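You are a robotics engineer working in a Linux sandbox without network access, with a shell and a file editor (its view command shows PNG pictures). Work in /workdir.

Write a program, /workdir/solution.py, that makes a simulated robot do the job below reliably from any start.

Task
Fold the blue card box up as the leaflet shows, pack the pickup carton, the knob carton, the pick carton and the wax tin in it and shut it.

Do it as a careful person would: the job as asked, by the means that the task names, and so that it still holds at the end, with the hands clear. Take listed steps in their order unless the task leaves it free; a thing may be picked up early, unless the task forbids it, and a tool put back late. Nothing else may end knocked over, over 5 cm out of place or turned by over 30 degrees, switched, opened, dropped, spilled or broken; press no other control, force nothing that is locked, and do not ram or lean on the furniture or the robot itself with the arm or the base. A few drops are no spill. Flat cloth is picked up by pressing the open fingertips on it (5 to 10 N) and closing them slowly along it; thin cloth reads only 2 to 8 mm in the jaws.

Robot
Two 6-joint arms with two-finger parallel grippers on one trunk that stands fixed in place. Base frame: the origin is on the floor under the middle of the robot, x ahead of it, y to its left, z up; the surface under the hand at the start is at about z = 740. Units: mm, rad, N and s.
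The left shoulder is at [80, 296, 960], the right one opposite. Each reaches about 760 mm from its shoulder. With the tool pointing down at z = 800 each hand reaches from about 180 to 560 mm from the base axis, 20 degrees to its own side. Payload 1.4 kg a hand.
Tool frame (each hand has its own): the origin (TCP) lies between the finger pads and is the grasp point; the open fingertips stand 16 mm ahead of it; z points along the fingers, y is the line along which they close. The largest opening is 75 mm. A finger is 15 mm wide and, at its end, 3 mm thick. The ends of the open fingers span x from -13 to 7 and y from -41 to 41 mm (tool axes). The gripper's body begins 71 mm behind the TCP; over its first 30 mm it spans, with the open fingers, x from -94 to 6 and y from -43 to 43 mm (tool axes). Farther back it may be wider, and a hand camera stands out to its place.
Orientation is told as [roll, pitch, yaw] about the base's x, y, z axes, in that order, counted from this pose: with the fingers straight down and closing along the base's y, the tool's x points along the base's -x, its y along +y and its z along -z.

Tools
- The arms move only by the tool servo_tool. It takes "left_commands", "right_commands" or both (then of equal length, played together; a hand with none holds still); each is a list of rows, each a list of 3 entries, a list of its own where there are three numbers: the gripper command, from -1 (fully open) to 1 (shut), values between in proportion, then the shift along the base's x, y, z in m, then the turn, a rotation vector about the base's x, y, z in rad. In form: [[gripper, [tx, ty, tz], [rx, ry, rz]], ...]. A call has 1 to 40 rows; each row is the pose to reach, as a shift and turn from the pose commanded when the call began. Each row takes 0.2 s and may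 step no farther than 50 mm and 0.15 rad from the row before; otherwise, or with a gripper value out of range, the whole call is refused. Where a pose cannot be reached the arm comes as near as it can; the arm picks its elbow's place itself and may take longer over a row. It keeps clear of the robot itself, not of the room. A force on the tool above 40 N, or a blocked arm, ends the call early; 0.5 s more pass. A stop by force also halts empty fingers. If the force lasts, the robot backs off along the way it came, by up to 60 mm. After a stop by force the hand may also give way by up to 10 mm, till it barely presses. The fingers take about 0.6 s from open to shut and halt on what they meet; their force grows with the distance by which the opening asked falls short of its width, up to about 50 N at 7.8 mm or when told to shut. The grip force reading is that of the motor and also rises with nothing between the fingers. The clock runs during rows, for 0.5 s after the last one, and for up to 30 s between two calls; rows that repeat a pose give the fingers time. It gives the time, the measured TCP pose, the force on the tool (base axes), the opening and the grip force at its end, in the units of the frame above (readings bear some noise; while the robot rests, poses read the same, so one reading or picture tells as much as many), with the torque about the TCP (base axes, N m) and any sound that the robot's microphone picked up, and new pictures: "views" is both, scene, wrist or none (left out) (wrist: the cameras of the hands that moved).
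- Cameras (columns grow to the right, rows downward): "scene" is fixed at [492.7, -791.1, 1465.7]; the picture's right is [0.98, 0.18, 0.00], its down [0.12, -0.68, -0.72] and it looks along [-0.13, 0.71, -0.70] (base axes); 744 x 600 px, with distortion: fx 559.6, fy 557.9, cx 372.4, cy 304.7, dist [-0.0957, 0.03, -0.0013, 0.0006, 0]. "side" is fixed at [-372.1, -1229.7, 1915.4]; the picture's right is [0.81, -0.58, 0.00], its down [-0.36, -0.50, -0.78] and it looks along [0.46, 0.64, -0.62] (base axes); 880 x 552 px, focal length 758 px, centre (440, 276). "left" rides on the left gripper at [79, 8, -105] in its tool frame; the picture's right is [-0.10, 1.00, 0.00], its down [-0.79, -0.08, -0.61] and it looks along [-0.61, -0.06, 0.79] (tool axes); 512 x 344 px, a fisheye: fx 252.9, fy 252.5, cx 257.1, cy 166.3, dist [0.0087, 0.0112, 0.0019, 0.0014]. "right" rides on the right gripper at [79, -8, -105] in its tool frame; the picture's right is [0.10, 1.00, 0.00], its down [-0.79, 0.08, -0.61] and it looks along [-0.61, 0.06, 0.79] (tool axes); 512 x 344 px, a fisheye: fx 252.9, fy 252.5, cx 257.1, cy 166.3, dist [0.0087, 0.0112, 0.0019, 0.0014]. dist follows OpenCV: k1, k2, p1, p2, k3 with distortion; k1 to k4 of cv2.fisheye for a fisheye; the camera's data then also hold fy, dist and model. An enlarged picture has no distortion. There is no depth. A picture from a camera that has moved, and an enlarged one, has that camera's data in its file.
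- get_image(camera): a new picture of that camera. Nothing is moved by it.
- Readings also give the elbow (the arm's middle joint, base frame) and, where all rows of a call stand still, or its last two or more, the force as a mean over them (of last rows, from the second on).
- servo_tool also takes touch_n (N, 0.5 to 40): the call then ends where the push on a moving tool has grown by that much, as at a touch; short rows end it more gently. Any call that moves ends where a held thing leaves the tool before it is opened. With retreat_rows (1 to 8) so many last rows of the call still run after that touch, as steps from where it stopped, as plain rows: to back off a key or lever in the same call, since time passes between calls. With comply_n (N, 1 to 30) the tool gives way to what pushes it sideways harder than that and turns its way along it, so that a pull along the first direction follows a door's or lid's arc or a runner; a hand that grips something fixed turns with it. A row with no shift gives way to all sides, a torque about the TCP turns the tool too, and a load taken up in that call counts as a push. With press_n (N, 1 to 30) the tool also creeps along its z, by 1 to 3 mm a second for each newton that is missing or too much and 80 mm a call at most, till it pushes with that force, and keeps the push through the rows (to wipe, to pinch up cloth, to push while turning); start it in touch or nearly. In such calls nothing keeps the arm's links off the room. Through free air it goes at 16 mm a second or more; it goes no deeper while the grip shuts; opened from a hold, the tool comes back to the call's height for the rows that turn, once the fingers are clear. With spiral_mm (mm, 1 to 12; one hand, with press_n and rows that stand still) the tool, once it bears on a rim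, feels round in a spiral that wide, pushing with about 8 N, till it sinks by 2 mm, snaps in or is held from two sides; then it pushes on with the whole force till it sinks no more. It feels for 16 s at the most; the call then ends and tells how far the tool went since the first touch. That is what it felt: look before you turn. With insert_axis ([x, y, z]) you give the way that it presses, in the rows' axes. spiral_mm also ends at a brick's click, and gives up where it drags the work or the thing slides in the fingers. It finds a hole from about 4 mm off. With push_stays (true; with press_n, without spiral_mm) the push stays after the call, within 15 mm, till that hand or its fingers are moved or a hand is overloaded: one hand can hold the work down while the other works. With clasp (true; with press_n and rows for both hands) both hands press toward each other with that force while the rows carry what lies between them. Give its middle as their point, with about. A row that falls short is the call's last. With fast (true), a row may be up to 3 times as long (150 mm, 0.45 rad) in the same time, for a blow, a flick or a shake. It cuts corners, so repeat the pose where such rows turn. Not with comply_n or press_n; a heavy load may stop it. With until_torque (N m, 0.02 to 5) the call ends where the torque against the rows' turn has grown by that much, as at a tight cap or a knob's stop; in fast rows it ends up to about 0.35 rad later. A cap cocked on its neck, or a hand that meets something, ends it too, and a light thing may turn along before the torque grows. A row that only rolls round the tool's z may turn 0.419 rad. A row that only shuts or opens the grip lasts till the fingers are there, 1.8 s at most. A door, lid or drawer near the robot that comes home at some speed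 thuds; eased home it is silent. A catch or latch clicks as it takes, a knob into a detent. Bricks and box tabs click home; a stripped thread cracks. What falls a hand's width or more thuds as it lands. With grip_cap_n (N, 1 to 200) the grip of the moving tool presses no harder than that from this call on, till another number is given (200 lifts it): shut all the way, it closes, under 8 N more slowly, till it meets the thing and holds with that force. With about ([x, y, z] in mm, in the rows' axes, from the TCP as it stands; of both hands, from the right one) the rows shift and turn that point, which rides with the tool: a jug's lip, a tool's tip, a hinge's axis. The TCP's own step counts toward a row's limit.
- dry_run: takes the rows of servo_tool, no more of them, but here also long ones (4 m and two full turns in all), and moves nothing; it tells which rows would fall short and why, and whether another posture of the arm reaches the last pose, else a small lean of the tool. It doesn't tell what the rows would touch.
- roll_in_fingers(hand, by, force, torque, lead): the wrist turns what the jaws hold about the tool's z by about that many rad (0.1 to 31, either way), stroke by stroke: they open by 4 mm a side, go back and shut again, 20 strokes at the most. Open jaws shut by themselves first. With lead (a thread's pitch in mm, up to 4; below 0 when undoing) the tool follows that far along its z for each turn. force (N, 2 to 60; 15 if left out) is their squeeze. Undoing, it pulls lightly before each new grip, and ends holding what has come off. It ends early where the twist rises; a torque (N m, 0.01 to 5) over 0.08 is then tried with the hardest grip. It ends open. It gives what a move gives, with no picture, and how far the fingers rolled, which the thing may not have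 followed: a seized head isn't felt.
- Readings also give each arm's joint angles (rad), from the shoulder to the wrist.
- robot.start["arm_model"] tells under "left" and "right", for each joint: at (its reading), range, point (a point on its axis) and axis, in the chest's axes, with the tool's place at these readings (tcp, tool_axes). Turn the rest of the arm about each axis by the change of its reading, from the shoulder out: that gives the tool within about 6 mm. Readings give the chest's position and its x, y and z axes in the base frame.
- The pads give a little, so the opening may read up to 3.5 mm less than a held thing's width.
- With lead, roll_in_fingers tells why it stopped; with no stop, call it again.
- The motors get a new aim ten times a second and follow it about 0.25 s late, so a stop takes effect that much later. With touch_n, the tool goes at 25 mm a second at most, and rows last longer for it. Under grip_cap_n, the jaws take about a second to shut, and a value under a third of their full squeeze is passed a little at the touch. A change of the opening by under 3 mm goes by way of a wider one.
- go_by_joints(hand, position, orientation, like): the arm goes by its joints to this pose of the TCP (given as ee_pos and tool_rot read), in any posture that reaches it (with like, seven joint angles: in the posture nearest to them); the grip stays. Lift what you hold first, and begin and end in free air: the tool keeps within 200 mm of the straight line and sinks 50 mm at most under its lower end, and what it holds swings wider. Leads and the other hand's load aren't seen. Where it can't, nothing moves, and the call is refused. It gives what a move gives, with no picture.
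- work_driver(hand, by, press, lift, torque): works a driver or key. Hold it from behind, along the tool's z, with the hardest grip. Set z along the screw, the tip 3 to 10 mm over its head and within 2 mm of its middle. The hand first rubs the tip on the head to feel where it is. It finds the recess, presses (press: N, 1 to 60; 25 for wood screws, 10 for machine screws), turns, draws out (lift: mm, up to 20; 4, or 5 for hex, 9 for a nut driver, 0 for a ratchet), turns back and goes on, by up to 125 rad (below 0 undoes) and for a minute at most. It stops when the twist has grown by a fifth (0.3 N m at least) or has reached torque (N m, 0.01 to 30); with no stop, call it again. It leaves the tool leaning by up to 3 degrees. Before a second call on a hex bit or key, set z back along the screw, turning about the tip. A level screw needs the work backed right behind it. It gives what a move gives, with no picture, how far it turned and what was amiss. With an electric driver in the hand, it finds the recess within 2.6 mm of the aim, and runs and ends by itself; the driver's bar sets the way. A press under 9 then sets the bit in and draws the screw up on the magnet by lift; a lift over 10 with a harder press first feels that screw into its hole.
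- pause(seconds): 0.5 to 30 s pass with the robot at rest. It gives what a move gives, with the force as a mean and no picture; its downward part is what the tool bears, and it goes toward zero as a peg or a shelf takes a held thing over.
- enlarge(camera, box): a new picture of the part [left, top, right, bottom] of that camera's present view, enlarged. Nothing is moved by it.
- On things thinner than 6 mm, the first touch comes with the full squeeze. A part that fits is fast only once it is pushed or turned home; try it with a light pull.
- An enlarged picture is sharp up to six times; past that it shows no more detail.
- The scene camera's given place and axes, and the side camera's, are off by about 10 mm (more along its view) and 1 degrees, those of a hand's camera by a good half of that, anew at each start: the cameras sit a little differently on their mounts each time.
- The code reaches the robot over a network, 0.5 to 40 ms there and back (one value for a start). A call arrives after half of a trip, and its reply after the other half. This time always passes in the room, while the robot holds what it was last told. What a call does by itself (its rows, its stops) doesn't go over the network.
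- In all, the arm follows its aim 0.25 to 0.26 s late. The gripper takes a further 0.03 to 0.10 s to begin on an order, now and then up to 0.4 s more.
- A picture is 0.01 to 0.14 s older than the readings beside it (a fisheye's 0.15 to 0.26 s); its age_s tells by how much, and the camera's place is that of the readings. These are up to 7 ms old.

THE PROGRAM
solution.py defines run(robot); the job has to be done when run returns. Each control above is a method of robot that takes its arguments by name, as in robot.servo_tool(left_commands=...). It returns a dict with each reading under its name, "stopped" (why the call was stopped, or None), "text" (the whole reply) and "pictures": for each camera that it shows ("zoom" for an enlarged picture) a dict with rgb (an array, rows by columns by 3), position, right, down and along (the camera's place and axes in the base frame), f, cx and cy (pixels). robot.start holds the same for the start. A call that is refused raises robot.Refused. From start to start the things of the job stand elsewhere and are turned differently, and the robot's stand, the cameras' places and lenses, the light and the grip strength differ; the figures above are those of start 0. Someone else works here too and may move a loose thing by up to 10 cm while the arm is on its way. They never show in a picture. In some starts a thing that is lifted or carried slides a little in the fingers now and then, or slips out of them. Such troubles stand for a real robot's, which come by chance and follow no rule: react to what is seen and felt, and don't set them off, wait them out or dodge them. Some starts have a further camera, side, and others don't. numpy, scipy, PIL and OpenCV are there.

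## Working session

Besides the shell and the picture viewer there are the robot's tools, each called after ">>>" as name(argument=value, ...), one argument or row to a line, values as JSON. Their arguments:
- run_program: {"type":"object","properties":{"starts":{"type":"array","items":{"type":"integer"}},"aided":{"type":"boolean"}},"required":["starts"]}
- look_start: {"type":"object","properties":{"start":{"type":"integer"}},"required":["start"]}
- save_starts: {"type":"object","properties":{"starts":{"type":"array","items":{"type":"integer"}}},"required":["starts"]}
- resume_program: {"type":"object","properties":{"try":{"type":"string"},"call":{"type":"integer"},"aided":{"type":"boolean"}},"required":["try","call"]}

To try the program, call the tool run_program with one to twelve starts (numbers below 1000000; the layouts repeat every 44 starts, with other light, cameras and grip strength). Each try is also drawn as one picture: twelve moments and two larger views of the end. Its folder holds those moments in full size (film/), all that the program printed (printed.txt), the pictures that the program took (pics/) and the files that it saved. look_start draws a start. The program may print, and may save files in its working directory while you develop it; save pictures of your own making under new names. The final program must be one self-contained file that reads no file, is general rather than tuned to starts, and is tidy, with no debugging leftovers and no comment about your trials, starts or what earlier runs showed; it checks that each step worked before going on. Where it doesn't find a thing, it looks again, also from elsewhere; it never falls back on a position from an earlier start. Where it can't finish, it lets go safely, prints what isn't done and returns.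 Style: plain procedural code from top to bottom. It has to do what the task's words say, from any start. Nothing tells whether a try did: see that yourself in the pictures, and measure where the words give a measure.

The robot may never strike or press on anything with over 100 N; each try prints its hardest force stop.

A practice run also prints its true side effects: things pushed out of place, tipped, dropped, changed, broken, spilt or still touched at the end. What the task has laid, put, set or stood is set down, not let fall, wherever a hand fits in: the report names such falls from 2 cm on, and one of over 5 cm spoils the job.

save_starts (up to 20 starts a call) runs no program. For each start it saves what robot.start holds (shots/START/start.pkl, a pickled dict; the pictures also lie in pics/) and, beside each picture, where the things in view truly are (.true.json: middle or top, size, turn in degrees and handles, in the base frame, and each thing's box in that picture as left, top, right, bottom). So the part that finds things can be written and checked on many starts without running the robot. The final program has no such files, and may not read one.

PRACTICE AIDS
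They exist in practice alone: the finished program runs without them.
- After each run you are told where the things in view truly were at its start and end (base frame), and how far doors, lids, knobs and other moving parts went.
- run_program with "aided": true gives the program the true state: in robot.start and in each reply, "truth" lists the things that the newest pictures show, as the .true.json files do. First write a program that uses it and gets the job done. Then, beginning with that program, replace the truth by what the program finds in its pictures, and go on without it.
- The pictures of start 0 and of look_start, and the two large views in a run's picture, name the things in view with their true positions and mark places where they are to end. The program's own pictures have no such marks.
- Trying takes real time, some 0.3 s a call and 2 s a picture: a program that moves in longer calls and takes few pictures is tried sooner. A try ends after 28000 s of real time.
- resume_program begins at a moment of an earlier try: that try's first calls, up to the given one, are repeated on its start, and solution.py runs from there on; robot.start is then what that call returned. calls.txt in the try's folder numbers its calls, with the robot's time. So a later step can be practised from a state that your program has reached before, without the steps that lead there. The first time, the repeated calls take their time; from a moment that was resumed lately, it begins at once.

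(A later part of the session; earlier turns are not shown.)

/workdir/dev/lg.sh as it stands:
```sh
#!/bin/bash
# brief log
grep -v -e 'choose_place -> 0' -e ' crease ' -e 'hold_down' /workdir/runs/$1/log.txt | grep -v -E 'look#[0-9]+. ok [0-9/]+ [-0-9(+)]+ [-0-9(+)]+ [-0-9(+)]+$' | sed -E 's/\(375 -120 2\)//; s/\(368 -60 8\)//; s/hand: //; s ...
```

>>> run_program(
  starts=[0,3,7,10],
  aided=true,
)

```text
start 0: the program ran to its end; ended at 452 s after 278 calls; force stops 0; side effects: none; picture: runs/092_start0/film.png
truly, at the start (base frame, mm): blue card box middle [354.0, -99.0, 741.0], turned -155.0 degrees; pickup carton middle [388.0, 181.0, 753.0], turned -76.0 degrees; blue card box inside top [355.0, -100.0, 743.0], turned -155.0 degrees; knob carton middle [244.0, 146.0, 752.0], turned -35.0 degrees; pick carton middle [293.0, 256.0, 749.0], turned 123.0 degrees; wax tin middle [518.0, 220.0, 749.0], turned 92.0 degrees; blue card box right front ear middle [192.0, -56.0, 741.0], turned to -0.0 degrees (shut 90.0, open 0.0); blue card box right side middle [238.0, -153.0, 741.0], turned to -0.0 degrees (shut 90.0, open 0.0); blue card box front wall middle [308.0, -1.0, 741.0], turned to -0.0 degrees (shut 90.0, open 0.0); blue card box wall top middle [295.0, 26.0, 741.0], turned to 0.0 degrees (shut 90.0, open 0.0); new roller middle [338.0, 360.0, 758.0], turned -70.0 degrees; blue card box inner wall middle [283.0, 53.0, 741.0], turned to 0.0 degrees (shut 90.0, open 0.0); blue card box right back ear middle [284.0, -250.0, 741.0], turned to 0.0 degrees (shut 90.0, open 0.0); blue card box back wall middle [400.0, -196.0, 741.0], turned to -0.0 degrees (shut 90.0, open 0.0); crank middle [353.0, 485.0, 805.0], turned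 -90.0 degrees; blue card box left front ear middle [424.0, 53.0, 741.0], turned to -0.0 degrees (shut 90.0, open 0.0)
truly, at the end (base frame, mm): blue card box middle [406.0, -98.0, 742.0], turned -178.0 degrees; pickup carton middle [388.0, 181.0, 753.0], turned -76.0 degrees; blue card box inside top [406.0, -100.0, 743.0], turned -178.0 degrees; knob carton middle [244.0, 146.0, 752.0], turned -35.0 degrees; pick carton middle [293.0, 256.0, 749.0], turned 123.0 degrees; wax tin middle [518.0, 220.0, 749.0], turned 92.0 degrees; blue card box inner wall middle [401.0, 69.0, 742.0], turned to 0.6 degrees (shut 90.0, open 0.0); blue card box wall top middle [402.0, 40.0, 742.0], turned to -0.5 degrees (shut 90.0, open 0.0); blue card box front wall middle [403.0, 10.0, 742.0], turned to -0.0 degrees (shut 90.0, open 0.0); blue card box right front ear middle [283.0, -1.0, 768.0], turned to -38.4 degrees (shut 90.0, open 0.0); blue card box right side middle [305.0, -102.0, 768.0], turned to 90.5 degrees (shut 90.0, open 0.0); blue card box left front ear middle [522.0, 8.0, 768.0], turned to -36.7 degrees (shut 90.0, open 0.0); blue card box left side middle [508.0, -95.0, 768.0], turned to 90.6 degrees (shut 90.0, open 0.0); new roller middle [338.0, 360.0, 758.0], turned -70.0 degrees; blue card box right back ear middle [291.0, -204.0, 768.0], turned to -38.0 degrees (shut 90.0, open 0.0); blue card box back wall middle [410.0, -206.0, 742.0], turned to -0.0 degrees (shut 90.0, open 0.0)
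truly, parts that move: blue card box right front ear turns from 90 (shut) to 0 (open) degrees: -0 at the start, -72.4 to -0 on the way, -38.4 at the end; blue card box right side turns from 90 (shut) to 0 (open) degrees: -0 at the start, -0 to 159.2 on the way, 90.5 at the end; blue card box front wall turns from 90 (shut) to 0 (open) degrees: -0 at the start, -0.7 to 0.3 on the way, -0 at the end; blue card box wall top turns from 90 (shut) to 0 (open) degrees: 0 at the start, -0.7 to 1.2 on the way, -0.5 at the end; blue card box inner wall turns from 90 (shut) to 0 (open) degrees: 0 at the start, -0.1 to 2.7 on the way, 0.6 at the end; blue card box right back ear turns from 90 (shut) to 0 (open) degrees: 0 at the start, -71.4 to 0.2 on the way, -38 at the end; blue card box back wall turns from 90 (shut) to 0 (open) degrees: -0 at the start, -0.1 to 0.2 on the way, -0 at the end; blue card box left front ear turns from 90 (shut) to 0 (open) degrees: -0 at the start, -73.5 to 0.1 on the way, -36.7 at the end
FAILED in 2 the inner does not come off the table

start 3: the program ran to its end; ended at 96 s after 51 calls; force stops 0; side effects: none; picture: runs/092_start3/film.png
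truly, at the start (base frame, mm): blue card box middle [419.0, -141.0, 741.0], turned -172.0 degrees; pickup carton middle [705.0, 116.0, 753.0], turned 42.0 degrees; blue card box inside top [419.0, -143.0, 743.0], turned -172.0 degrees; knob carton middle [550.0, 100.0, 752.0], turned -147.0 degrees; pick carton middle [442.0, 144.0, 749.0], turned -76.0 degrees; wax tin middle [535.0, 191.0, 749.0], turned 53.0 degrees; red thumb nut middle [453.0, 470.0, 813.0], turned -90.0 degrees; white spacer middle [453.0, 470.0, 802.0], turned -93.0 degrees; blue card box right side middle [292.0, -160.0, 741.0], turned to -0.0 degrees (shut 90.0, open 0.0); crank middle [453.0, 435.0, 805.0], turned -90.0 degrees; blue card box right front ear middle [277.0, -53.0, 741.0], turned to -0.0 degrees (shut 90.0, open 0.0); rusty roller middle [453.0, 470.0, 778.0], turned -90.0 degrees; blue card box right back ear middle [308.0, -266.0, 741.0], turned to 0.0 degrees (shut 90.0, open 0.0); small black nut middle [476.0, 503.0, 779.0], turned -90.0 degrees; blue card box front wall middle [403.0, -34.0, 741.0], turned to -0.0 degrees (shut 90.0, open 0.0); brass guide roller middle [476.0, 503.0, 767.0], turned -90.0 degrees
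truly, at the end (base frame, mm): blue card box middle [419.0, -141.0, 741.0], turned -172.0 degrees; pickup carton middle [705.0, 116.0, 753.0], turned 42.0 degrees; blue card box inside top [419.0, -143.0, 743.0], turned -172.0 degrees; knob carton middle [550.0, 100.0, 752.0], turned -147.0 degrees; pick carton middle [442.0, 144.0, 749.0], turned -76.0 degrees; wax tin middle [535.0, 191.0, 749.0], turned 53.0 degrees; blue card box lid flap middle [463.0, -448.0, 741.0], turned to -0.0 degrees (shut 90.0, open 0.0); blue card box lid middle [449.0, -350.0, 741.0], turned to -0.0 degrees (shut 90.0, open 0.0); crank middle [453.0, 435.0, 805.0], turned -90.0 degrees; red thumb nut middle [453.0, 470.0, 813.0], turned -90.0 degrees; white spacer middle [453.0, 470.0, 802.0], turned -93.0 degrees; small black nut middle [476.0, 437.0, 779.0], turned -90.0 degrees; blue card box left lid wing middle [566.0, -337.0, 741.0], turned to 0.0 degrees (shut 90.0, open 0.0); blue card box right lid wing middle [333.0, -370.0, 741.0], turned to 0.0 degrees (shut 90.0, open 0.0); brass guide roller middle [476.0, 437.0, 767.0], turned -90.0 degrees; blue card box back wall middle [434.0, -248.0, 741.0], turned to -0.0 degrees (shut 90.0, open 0.0)
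truly, parts that move: blue card box right side turns from 90 (shut) to 0 (open) degrees: -0 at the start, -0 to -0 on the way, -0 at the end; blue card box right front ear turns from 90 (shut) to 0 (open) degrees: -0 at the start, -0 to -0 on the way, -0 at the end; blue card box right back ear turns from 90 (shut) to 0 (open) degrees: 0 at the start, 0 to 0 on the way, 0 at the end; blue card box front wall turns from 90 (shut) to 0 (open) degrees: -0 at the start, -0 to -0 on the way, -0 at the end; blue card box right lid wing turns from 90 (shut) to 0 (open) degrees: 0 at the start, 0 to 0 on the way, 0 at the end; blue card box lid flap turns from 90 (shut) to 0 (open) degrees: -0 at the start, -0 to -0 on the way, -0 at the end; blue card box lid turns from 90 (shut) to 0 (open) degrees: -0 at the start, -0 to -0 on the way, -0 at the end; blue card box back wall turns from 90 (shut) to 0 (open) degrees: -0 at the start, -0 to -0 on the way, -0 at the end
FAILED in 0 the pickup carton cannot be found

start 7: the program ran to its end; ended at 612 s after 366 calls; force stops 0; side effects: none; picture: runs/092_start7/film.png
truly, at the start (base frame, mm): blue card box middle [296.0, -186.0, 741.0], turned -174.0 degrees; pickup carton middle [512.0, 128.0, 753.0], turned -179.0 degrees; blue card box inside top [296.0, -188.0, 743.0], turned -174.0 degrees; knob carton middle [495.0, -55.0, 752.0], turned 11.0 degrees; pick carton middle [494.0, 51.0, 749.0], turned 45.0 degrees; wax tin middle [333.0, 83.0, 749.0], turned 168.0 degrees; new roller middle [288.0, 210.0, 758.0], turned -70.0 degrees; blue card box inner wall middle [278.0, -20.0, 741.0], turned to 0.0 degrees (shut 90.0, open 0.0); blue card box back wall middle [307.0, -294.0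, 741.0], turned to 0.0 degrees (shut 90.0, open 0.0); blue card box left side middle [423.0, -173.0, 741.0], turned to -0.0 degrees (shut 90.0, open 0.0); blue card box wall top middle [281.0, -49.0, 741.0], turned to 0.0 degrees (shut 90.0, open 0.0); blue card box left back ear middle [434.0, -280.0, 741.0], turned to 0.0 degrees (shut 90.0, open 0.0); crank middle [303.0, 335.0, 805.0], turned -90.0 degrees; blue card box front wall middle [284.0, -78.0, 741.0], turned to -0.0 degrees (shut 90.0, open 0.0); blue card box left front ear middle [412.0, -66.0, 741.0], turned to -0.0 degrees (shut 90.0, open 0.0); small black nut middle [326.0, 337.0, 779.0], turned -90.0 degrees
truly, at the end (base frame, mm): blue card box middle [370.0, -139.0, 742.0], turned 171.0 degrees; pickup carton middle [512.0, 128.0, 753.0], turned -179.0 degrees; blue card box inside top [370.0, -141.0, 743.0], turned 171.0 degrees; knob carton middle [415.0, 170.0, 752.0], turned -76.0 degrees; pick carton middle [421.0, 264.0, 749.0], turned 103.0 degrees; wax tin middle [334.0, 139.0, 749.0], turned 93.0 degrees; blue card box inner wall middle [395.0, 26.0, 742.0], turned to 0.7 degrees (shut 90.0, open 0.0); blue card box wall top middle [391.0, -3.0, 742.0], turned to -0.5 degrees (shut 90.0, open 0.0); blue card box front wall middle [386.0, -32.0, 742.0], turned to -0.0 degrees (shut 90.0, open 0.0); blue card box right front ear middle [267.0, -21.0, 768.0], turned to -37.8 degrees (shut 90.0, open 0.0); blue card box left front ear middle [494.0, -50.0, 768.0], turned to -11.6 degrees (shut 90.0, open 0.0); blue card box right side middle [269.0, -124.0, 768.0], turned to 89.2 degrees (shut 90.0, open 0.0); red thumb nut middle [303.0, 370.0, 813.0], turned -90.0 degrees; white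 spacer middle [303.0, 370.0, 802.0], turned -93.0 degrees; crank middle [303.0, 335.0, 805.0], turned -90.0 degrees; small black nut middle [326.0, 337.0, 779.0], turned -90.0 degrees
truly, parts that move: blue card box inner wall turns from 90 (shut) to 0 (open) degrees: 0 at the start, -0.2 to 2.4 on the way, 0.7 at the end; blue card box back wall turns from 90 (shut) to 0 (open) degrees: 0 at the start, -0.3 to 0.1 on the way, -0 at the end; blue card box left side turns from 90 (shut) to 0 (open) degrees: -0 at the start, -0 to 148.8 on the way, 86.5 at the end; blue card box wall top turns from 90 (shut) to 0 (open) degrees: 0 at the start, -0.7 to 1.3 on the way, -0.5 at the end; blue card box left back ear turns from 90 (shut) to 0 (open) degrees: 0 at the start, -29.4 to 0.3 on the way, -12 at the end; blue card box front wall turns from 90 (shut) to 0 (open) degrees: -0 at the start, -0.3 to 0.3 on the way, -0 at the end; blue card box left front ear turns from 90 (shut) to 0 (open) degrees: -0 at the start, -29.1 to 0.1 on the way, -11.6 at the end; blue card box lid flap turns from 90 (shut) to 0 (open) degrees: -0 at the start, -0 to -0 on the way, -0 at the end
FAILED in 2 the inner does not come off the table

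start 10: the program ran to its end; ended at 1064 s after 593 calls; force stops 0; side effects: none; picture: runs/092_start10/film.png
truly, at the start (base frame, mm): blue card box middle [370.0, -212.0, 741.0], turned -151.0 degrees; pickup carton middle [521.0, 118.0, 753.0], turned 2.0 degrees; blue card box inside top [371.0, -214.0, 743.0], turned -151.0 degrees; knob carton middle [480.0, 55.0, 752.0], turned -174.0 degrees; pick carton middle [267.0, 52.0, 749.0], turned -149.0 degrees; wax tin middle [196.0, 181.0, 749.0], turned 152.0 degrees; red thumb nut middle [303.0, 420.0, 813.0], turned -90.0 degrees; small black nut middle [326.0, 453.0, 779.0], turned -90.0 degrees; brass guide roller middle [326.0, 453.0, 767.0], turned -90.0 degrees; rusty roller middle [303.0, 420.0, 778.0], turned -90.0 degrees; crank middle [303.0, 385.0, 805.0], turned -90.0 degrees; small black nut middle [326.0, 387.0, 779.0], turned -90.0 degrees; brass guide roller middle [326.0, 387.0, 767.0], turned -90.0 degrees; blue card box front wall middle [318.0, -117.0, 741.0], turned to -0.0 degrees (shut 90.0, open 0.0); blue card box wall top middle [304.0, -91.0, 741.0], turned to 0.0 degrees (shut 90.0, open 0.0); blue card box inner wall middle [290.0, -65.0, 741.0], turned to 0.0 degrees (shut 90.0, open 0.0)
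truly, at the end (base frame, mm): blue card box middle [372.0, -83.0, 741.0], turned -176.0 degrees; pickup carton middle [522.0, 118.0, 753.0], turned 1.0 degrees; blue card box inside top [372.0, -85.0, 743.0], turned -176.0 degrees; knob carton middle [425.0, 165.0, 752.0], turned 104.0 degrees; pick carton middle [286.0, 168.0, 749.0], turned 104.0 degrees; wax tin middle [196.0, 181.0, 749.0], turned 152.0 degrees; blue card box lid middle [386.0, -294.0, 741.0], turned to 0.0 degrees (shut 90.0, open 0.0); blue card box back wall middle [379.0, -191.0, 741.0], turned to -0.0 degrees (shut 90.0, open 0.0); blue card box right lid wing middle [288.0, -304.0, 762.0], turned to 85.8 degrees (shut 90.0, open 0.0); blue card box left lid wing middle [480.0, -291.0, 762.0], turned to 100.6 degrees (shut 90.0, open 0.0); blue card box right back ear middle [305.0, -162.0, 768.0], turned to 97.9 degrees (shut 90.0, open 0.0); blue card box left back ear middle [449.0, -158.0, 768.0], turned to 86.7 degrees (shut 90.0, open 0.0); blue card box lid flap middle [393.0, -392.0, 742.0], turned to 0.6 degrees (shut 90.0, open 0.0); blue card box right side middle [271.0, -90.0, 768.0], turned to 90.8 degrees (shut 90.0, open 0.0); blue card box left side middle [473.0, -76.0, 768.0], turned to 89.9 degrees (shut 90.0, open 0.0); blue card box inner wall middle [367.0, -9.0, 768.0], turned to 86.8 degrees (shut 90.0, open 0.0)
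truly, parts that move: blue card box front wall turns from 90 (shut) to 0 (open) degrees: -0 at the start, -0.3 to 90.5 on the way, 89.5 at the end; blue card box wall top turns from 90 (shut) to 0 (open) degrees: 0 at the start, -0.8 to 97.2 on the way, 92.5 at the end; blue card box inner wall turns from 90 (shut) to 0 (open) degrees: 0 at the start, 0 to 109.9 on the way, 86.8 at the end; blue card box left front ear turns from 90 (shut) to 0 (open) degrees: -0 at the start, -70.4 to 155.2 on the way, 89.6 at the end; blue card box left side turns from 90 (shut) to 0 (open) degrees: -0 at the start, -0 to 158.5 on the way, 89.9 at the end; blue card box right lid wing turns from 90 (shut) to 0 (open) degrees: 0 at the start, 0 to 149.8 on the way, 85.8 at the end; blue card box back wall turns from 90 (shut) to 0 (open) degrees: -0 at the start, -0.6 to 0.3 on the way, -0 at the end; blue card box lid turns from 90 (shut) to 0 (open) degrees: -0 at the start, -0.3 to 1.3 on the way, 0 at the end
FAILED in 5 stopped in row 8 (left hand): the arm was blocked (hand on something outside); the commanded pose is now the measured one
```

```bash
cd /workdir/dev; ls; wc -l src/*; ./lg.sh 092_start0 | tail -80
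```

```text
build.py
camutil.py
chk.py
coll.py
e1.py
e10.py
e11.py
e12.py
e13.py
e14.py
e15.py
e16.py
e17.py
e18.py
e19.py
e2.py
e20.py
e21.py
e22.py
e23.py
e24.py
e25.py
e26.py
e27.py
e28.py
e29.py
e3.py
e30.py
e4.py
e5.py
e6.py
e7.py
e8.py
e9.py
ed.py
flatfit.py
kin.py
lg.sh
lib0.py
lib1.py
lib2.py
mk.py
mock.py
mock2.py
mockall.sh
mont.py
off.py
plan.py
spheres.pkl
src
stations.py
synth.py
x
   156 src/1_arm.py
   109 src/2_box.py
   200 src/3_ways.py
   239 src/4_plan.py
   268 src/5_motion.py
   409 src/6_sight.py
   157 src/7_table.py
   129 src/8_look.py
   705 src/9_steps.py
  2372 total
 0 0 == 0 finding the things cpu 0
 27 55 room 188.0 616.0 pickup[387. 183. 110.] knob c[241. 147. 144.] pick c[292. 257. 122.] wax ti[522. 222. 26.]
 27 55 == 1 the side walls cpu 6
 27 55 fold side- 86 157 164 
 27 55 make_room -> P(14 {right, flip: -1, along: -35, pitch: -3} None) 1s
 27 55 lift side- right {right, flip: -1, along: -35, pitch: -3}
 46 89 look#14r ok 51/52 350(-3) -101(-1) 25(+0) S-=19/17
 46 89 bend side- 157 
 46 89 make_room -> P(19 {right, flip: -1, along: -45, pitch: 0} (0, 50)) 1s
 69 123 overbend 10 calls 16N true 158
 73 133 look#17r ok 78/93 352(-2) -101(-2) 25(-0) S-=93/93 FE-=-20?/-39 BE-=-20?/-38
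 73 133 fold side+ 86 157 164 
 73 133 make_room -> P(17 {right, flip: 1, along: 0, pitch: 3} None) 1s
 74 139 lift side+ right {right, flip: 1, along: 0, pitch: 3}
 76 142 look#18r ok 64/79 352(-2) -101(-2) 25(+0) FE-=-20? BE-=-20?
 92 163 look#19r ok 43/43 353(-2) -99(-1) 25(-0) S+=18/17 FE-=-20? BE-=-20?
 92 163 bend side+ 157 
 92 163 make_room -> P(15 {left, flip: 1, along: -45, pitch: -22} (0, -50)) 1s
 94 168 look#20r ok 96/105 353(-2) -99(-1) 25(-0) FE-=-20?/-39 BE-=-20?/-38
 98 176 look#21l ok 89/100 353(-2) -102(-4) 25(-0) FE-=-20? BE-=-20?/-38
 112 191 overbend 11 calls 18N true 148
 116 201 look#22l ok 102/116 354(-1) -102(-4) 26(+1) S+=90/92 FE+=-37/-37 BE+=-20?/-37 FE-=-39 BE-=-20?/-38
 116 201 == 2 the front ears cpu 15
 116 201 choose_place -> 1 (405 -95 2) 13s
 116 201 move_box (405 -95 2)
 119 228 look#23r ok 88/112 354(-1) -102(-4) 25(+0) BE+=-39/-37 BE-=-38/-38
 127 238 make_room -> P(16 {left, pitch: -6} (0, -50)) 14s
 127 238 make_room -> P(17 {right, flip: 1, along: -35, pitch: -3} None) 0s
 127 238 lift inner right {right, flip: 1, along: -35, pitch: -3}
 145 267 look#26r ok 49/52 401(-3) -94(-2) 1(-1) IW=7/1
 145 267 make_room -> P(12 {right, flip: 1, along: -35, pitch: -3} None) 0s
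 145 267 lift inner right {right, flip: 1, along: -35, pitch: 3}
 147 271 look#27r ok 76/96 400(-4) -94(-2) 2(-0) IW=7/1
 166 294 look#28r ok 49/53 401(-4) -94(-3) 1(-1) IW=7?/1
 168 300 look#29l ok 100/103 400(-5) -94(-3) 1(-1) IW=-0/1
 168 300 make_room -> P(12 {right, flip: 1, along: -35, pitch: -3} None) 0s
 168 300 lift inner right {right, flip: 1, along: -35, pitch: 0}
 184 318 STOP stopped in row 6 (right hand): the held thing left the tool; the commanded pose is now the measured one
 192 332 look#31r ok 51/53 402(-3) -96(-0) 2(-0) IW=7/0
 192 332 make_room -> P(14 {right, flip: 1, along: -35, pitch: -3} None) 0s
 192 332 lift inner right {right, flip: 1, along: -35, pitch: -6}
 194 336 look#32r ok 97/105 401(-4) -97(-1) 2(-0) IW=5/0
 212 360 look#33r ok 53/56 402(-3) -98(-2) 2(-0) IW=5/1
 212 360 make_room -> P(15 {right, flip: 1, along: -35, pitch: -3} None) 0s
 212 360 lift inner right {right, flip: 1, along: -35, pitch: -3}
 214 364 look#34r ok 92/101 402(-3) -97(-1) 2(-0) IW=4/1
 227 377 STOP stopped in row 1 (right hand): the held thing left the tool; the commanded pose is now the measured one
 237 394 look#35r ok 49/52 403(-3) -98(-1) 1(-1) IW=7/0
 237 394 make_room -> P(14 {right, flip: 1, along: -35, pitch: -3} None) 0s
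 237 394 lift inner right {right, flip: 1, along: -35, pitch: 3}
 239 398 look#36r ok 81/102 402(-4) -98(-1) 2(-0) IW=6/0
 258 423 look#37r ok 49/54 403(-3) -98(-1) 1(-1) IW=6/0
 258 423 make_room -> P(14 {right, flip: 1, along: -35, pitch: -3} None) 0s
 258 423 lift inner right {right, flip: 1, along: -35, pitch: 0}
 260 427 look#38r ok 91/103 402(-4) -98(-1) 2(-0) IW=5/0
 278 452 look#39r ok 50/53 403(-3) -99(-1) 1(-1) IW=5/1
 278 452 !! Failure the inner does not come off the table
```

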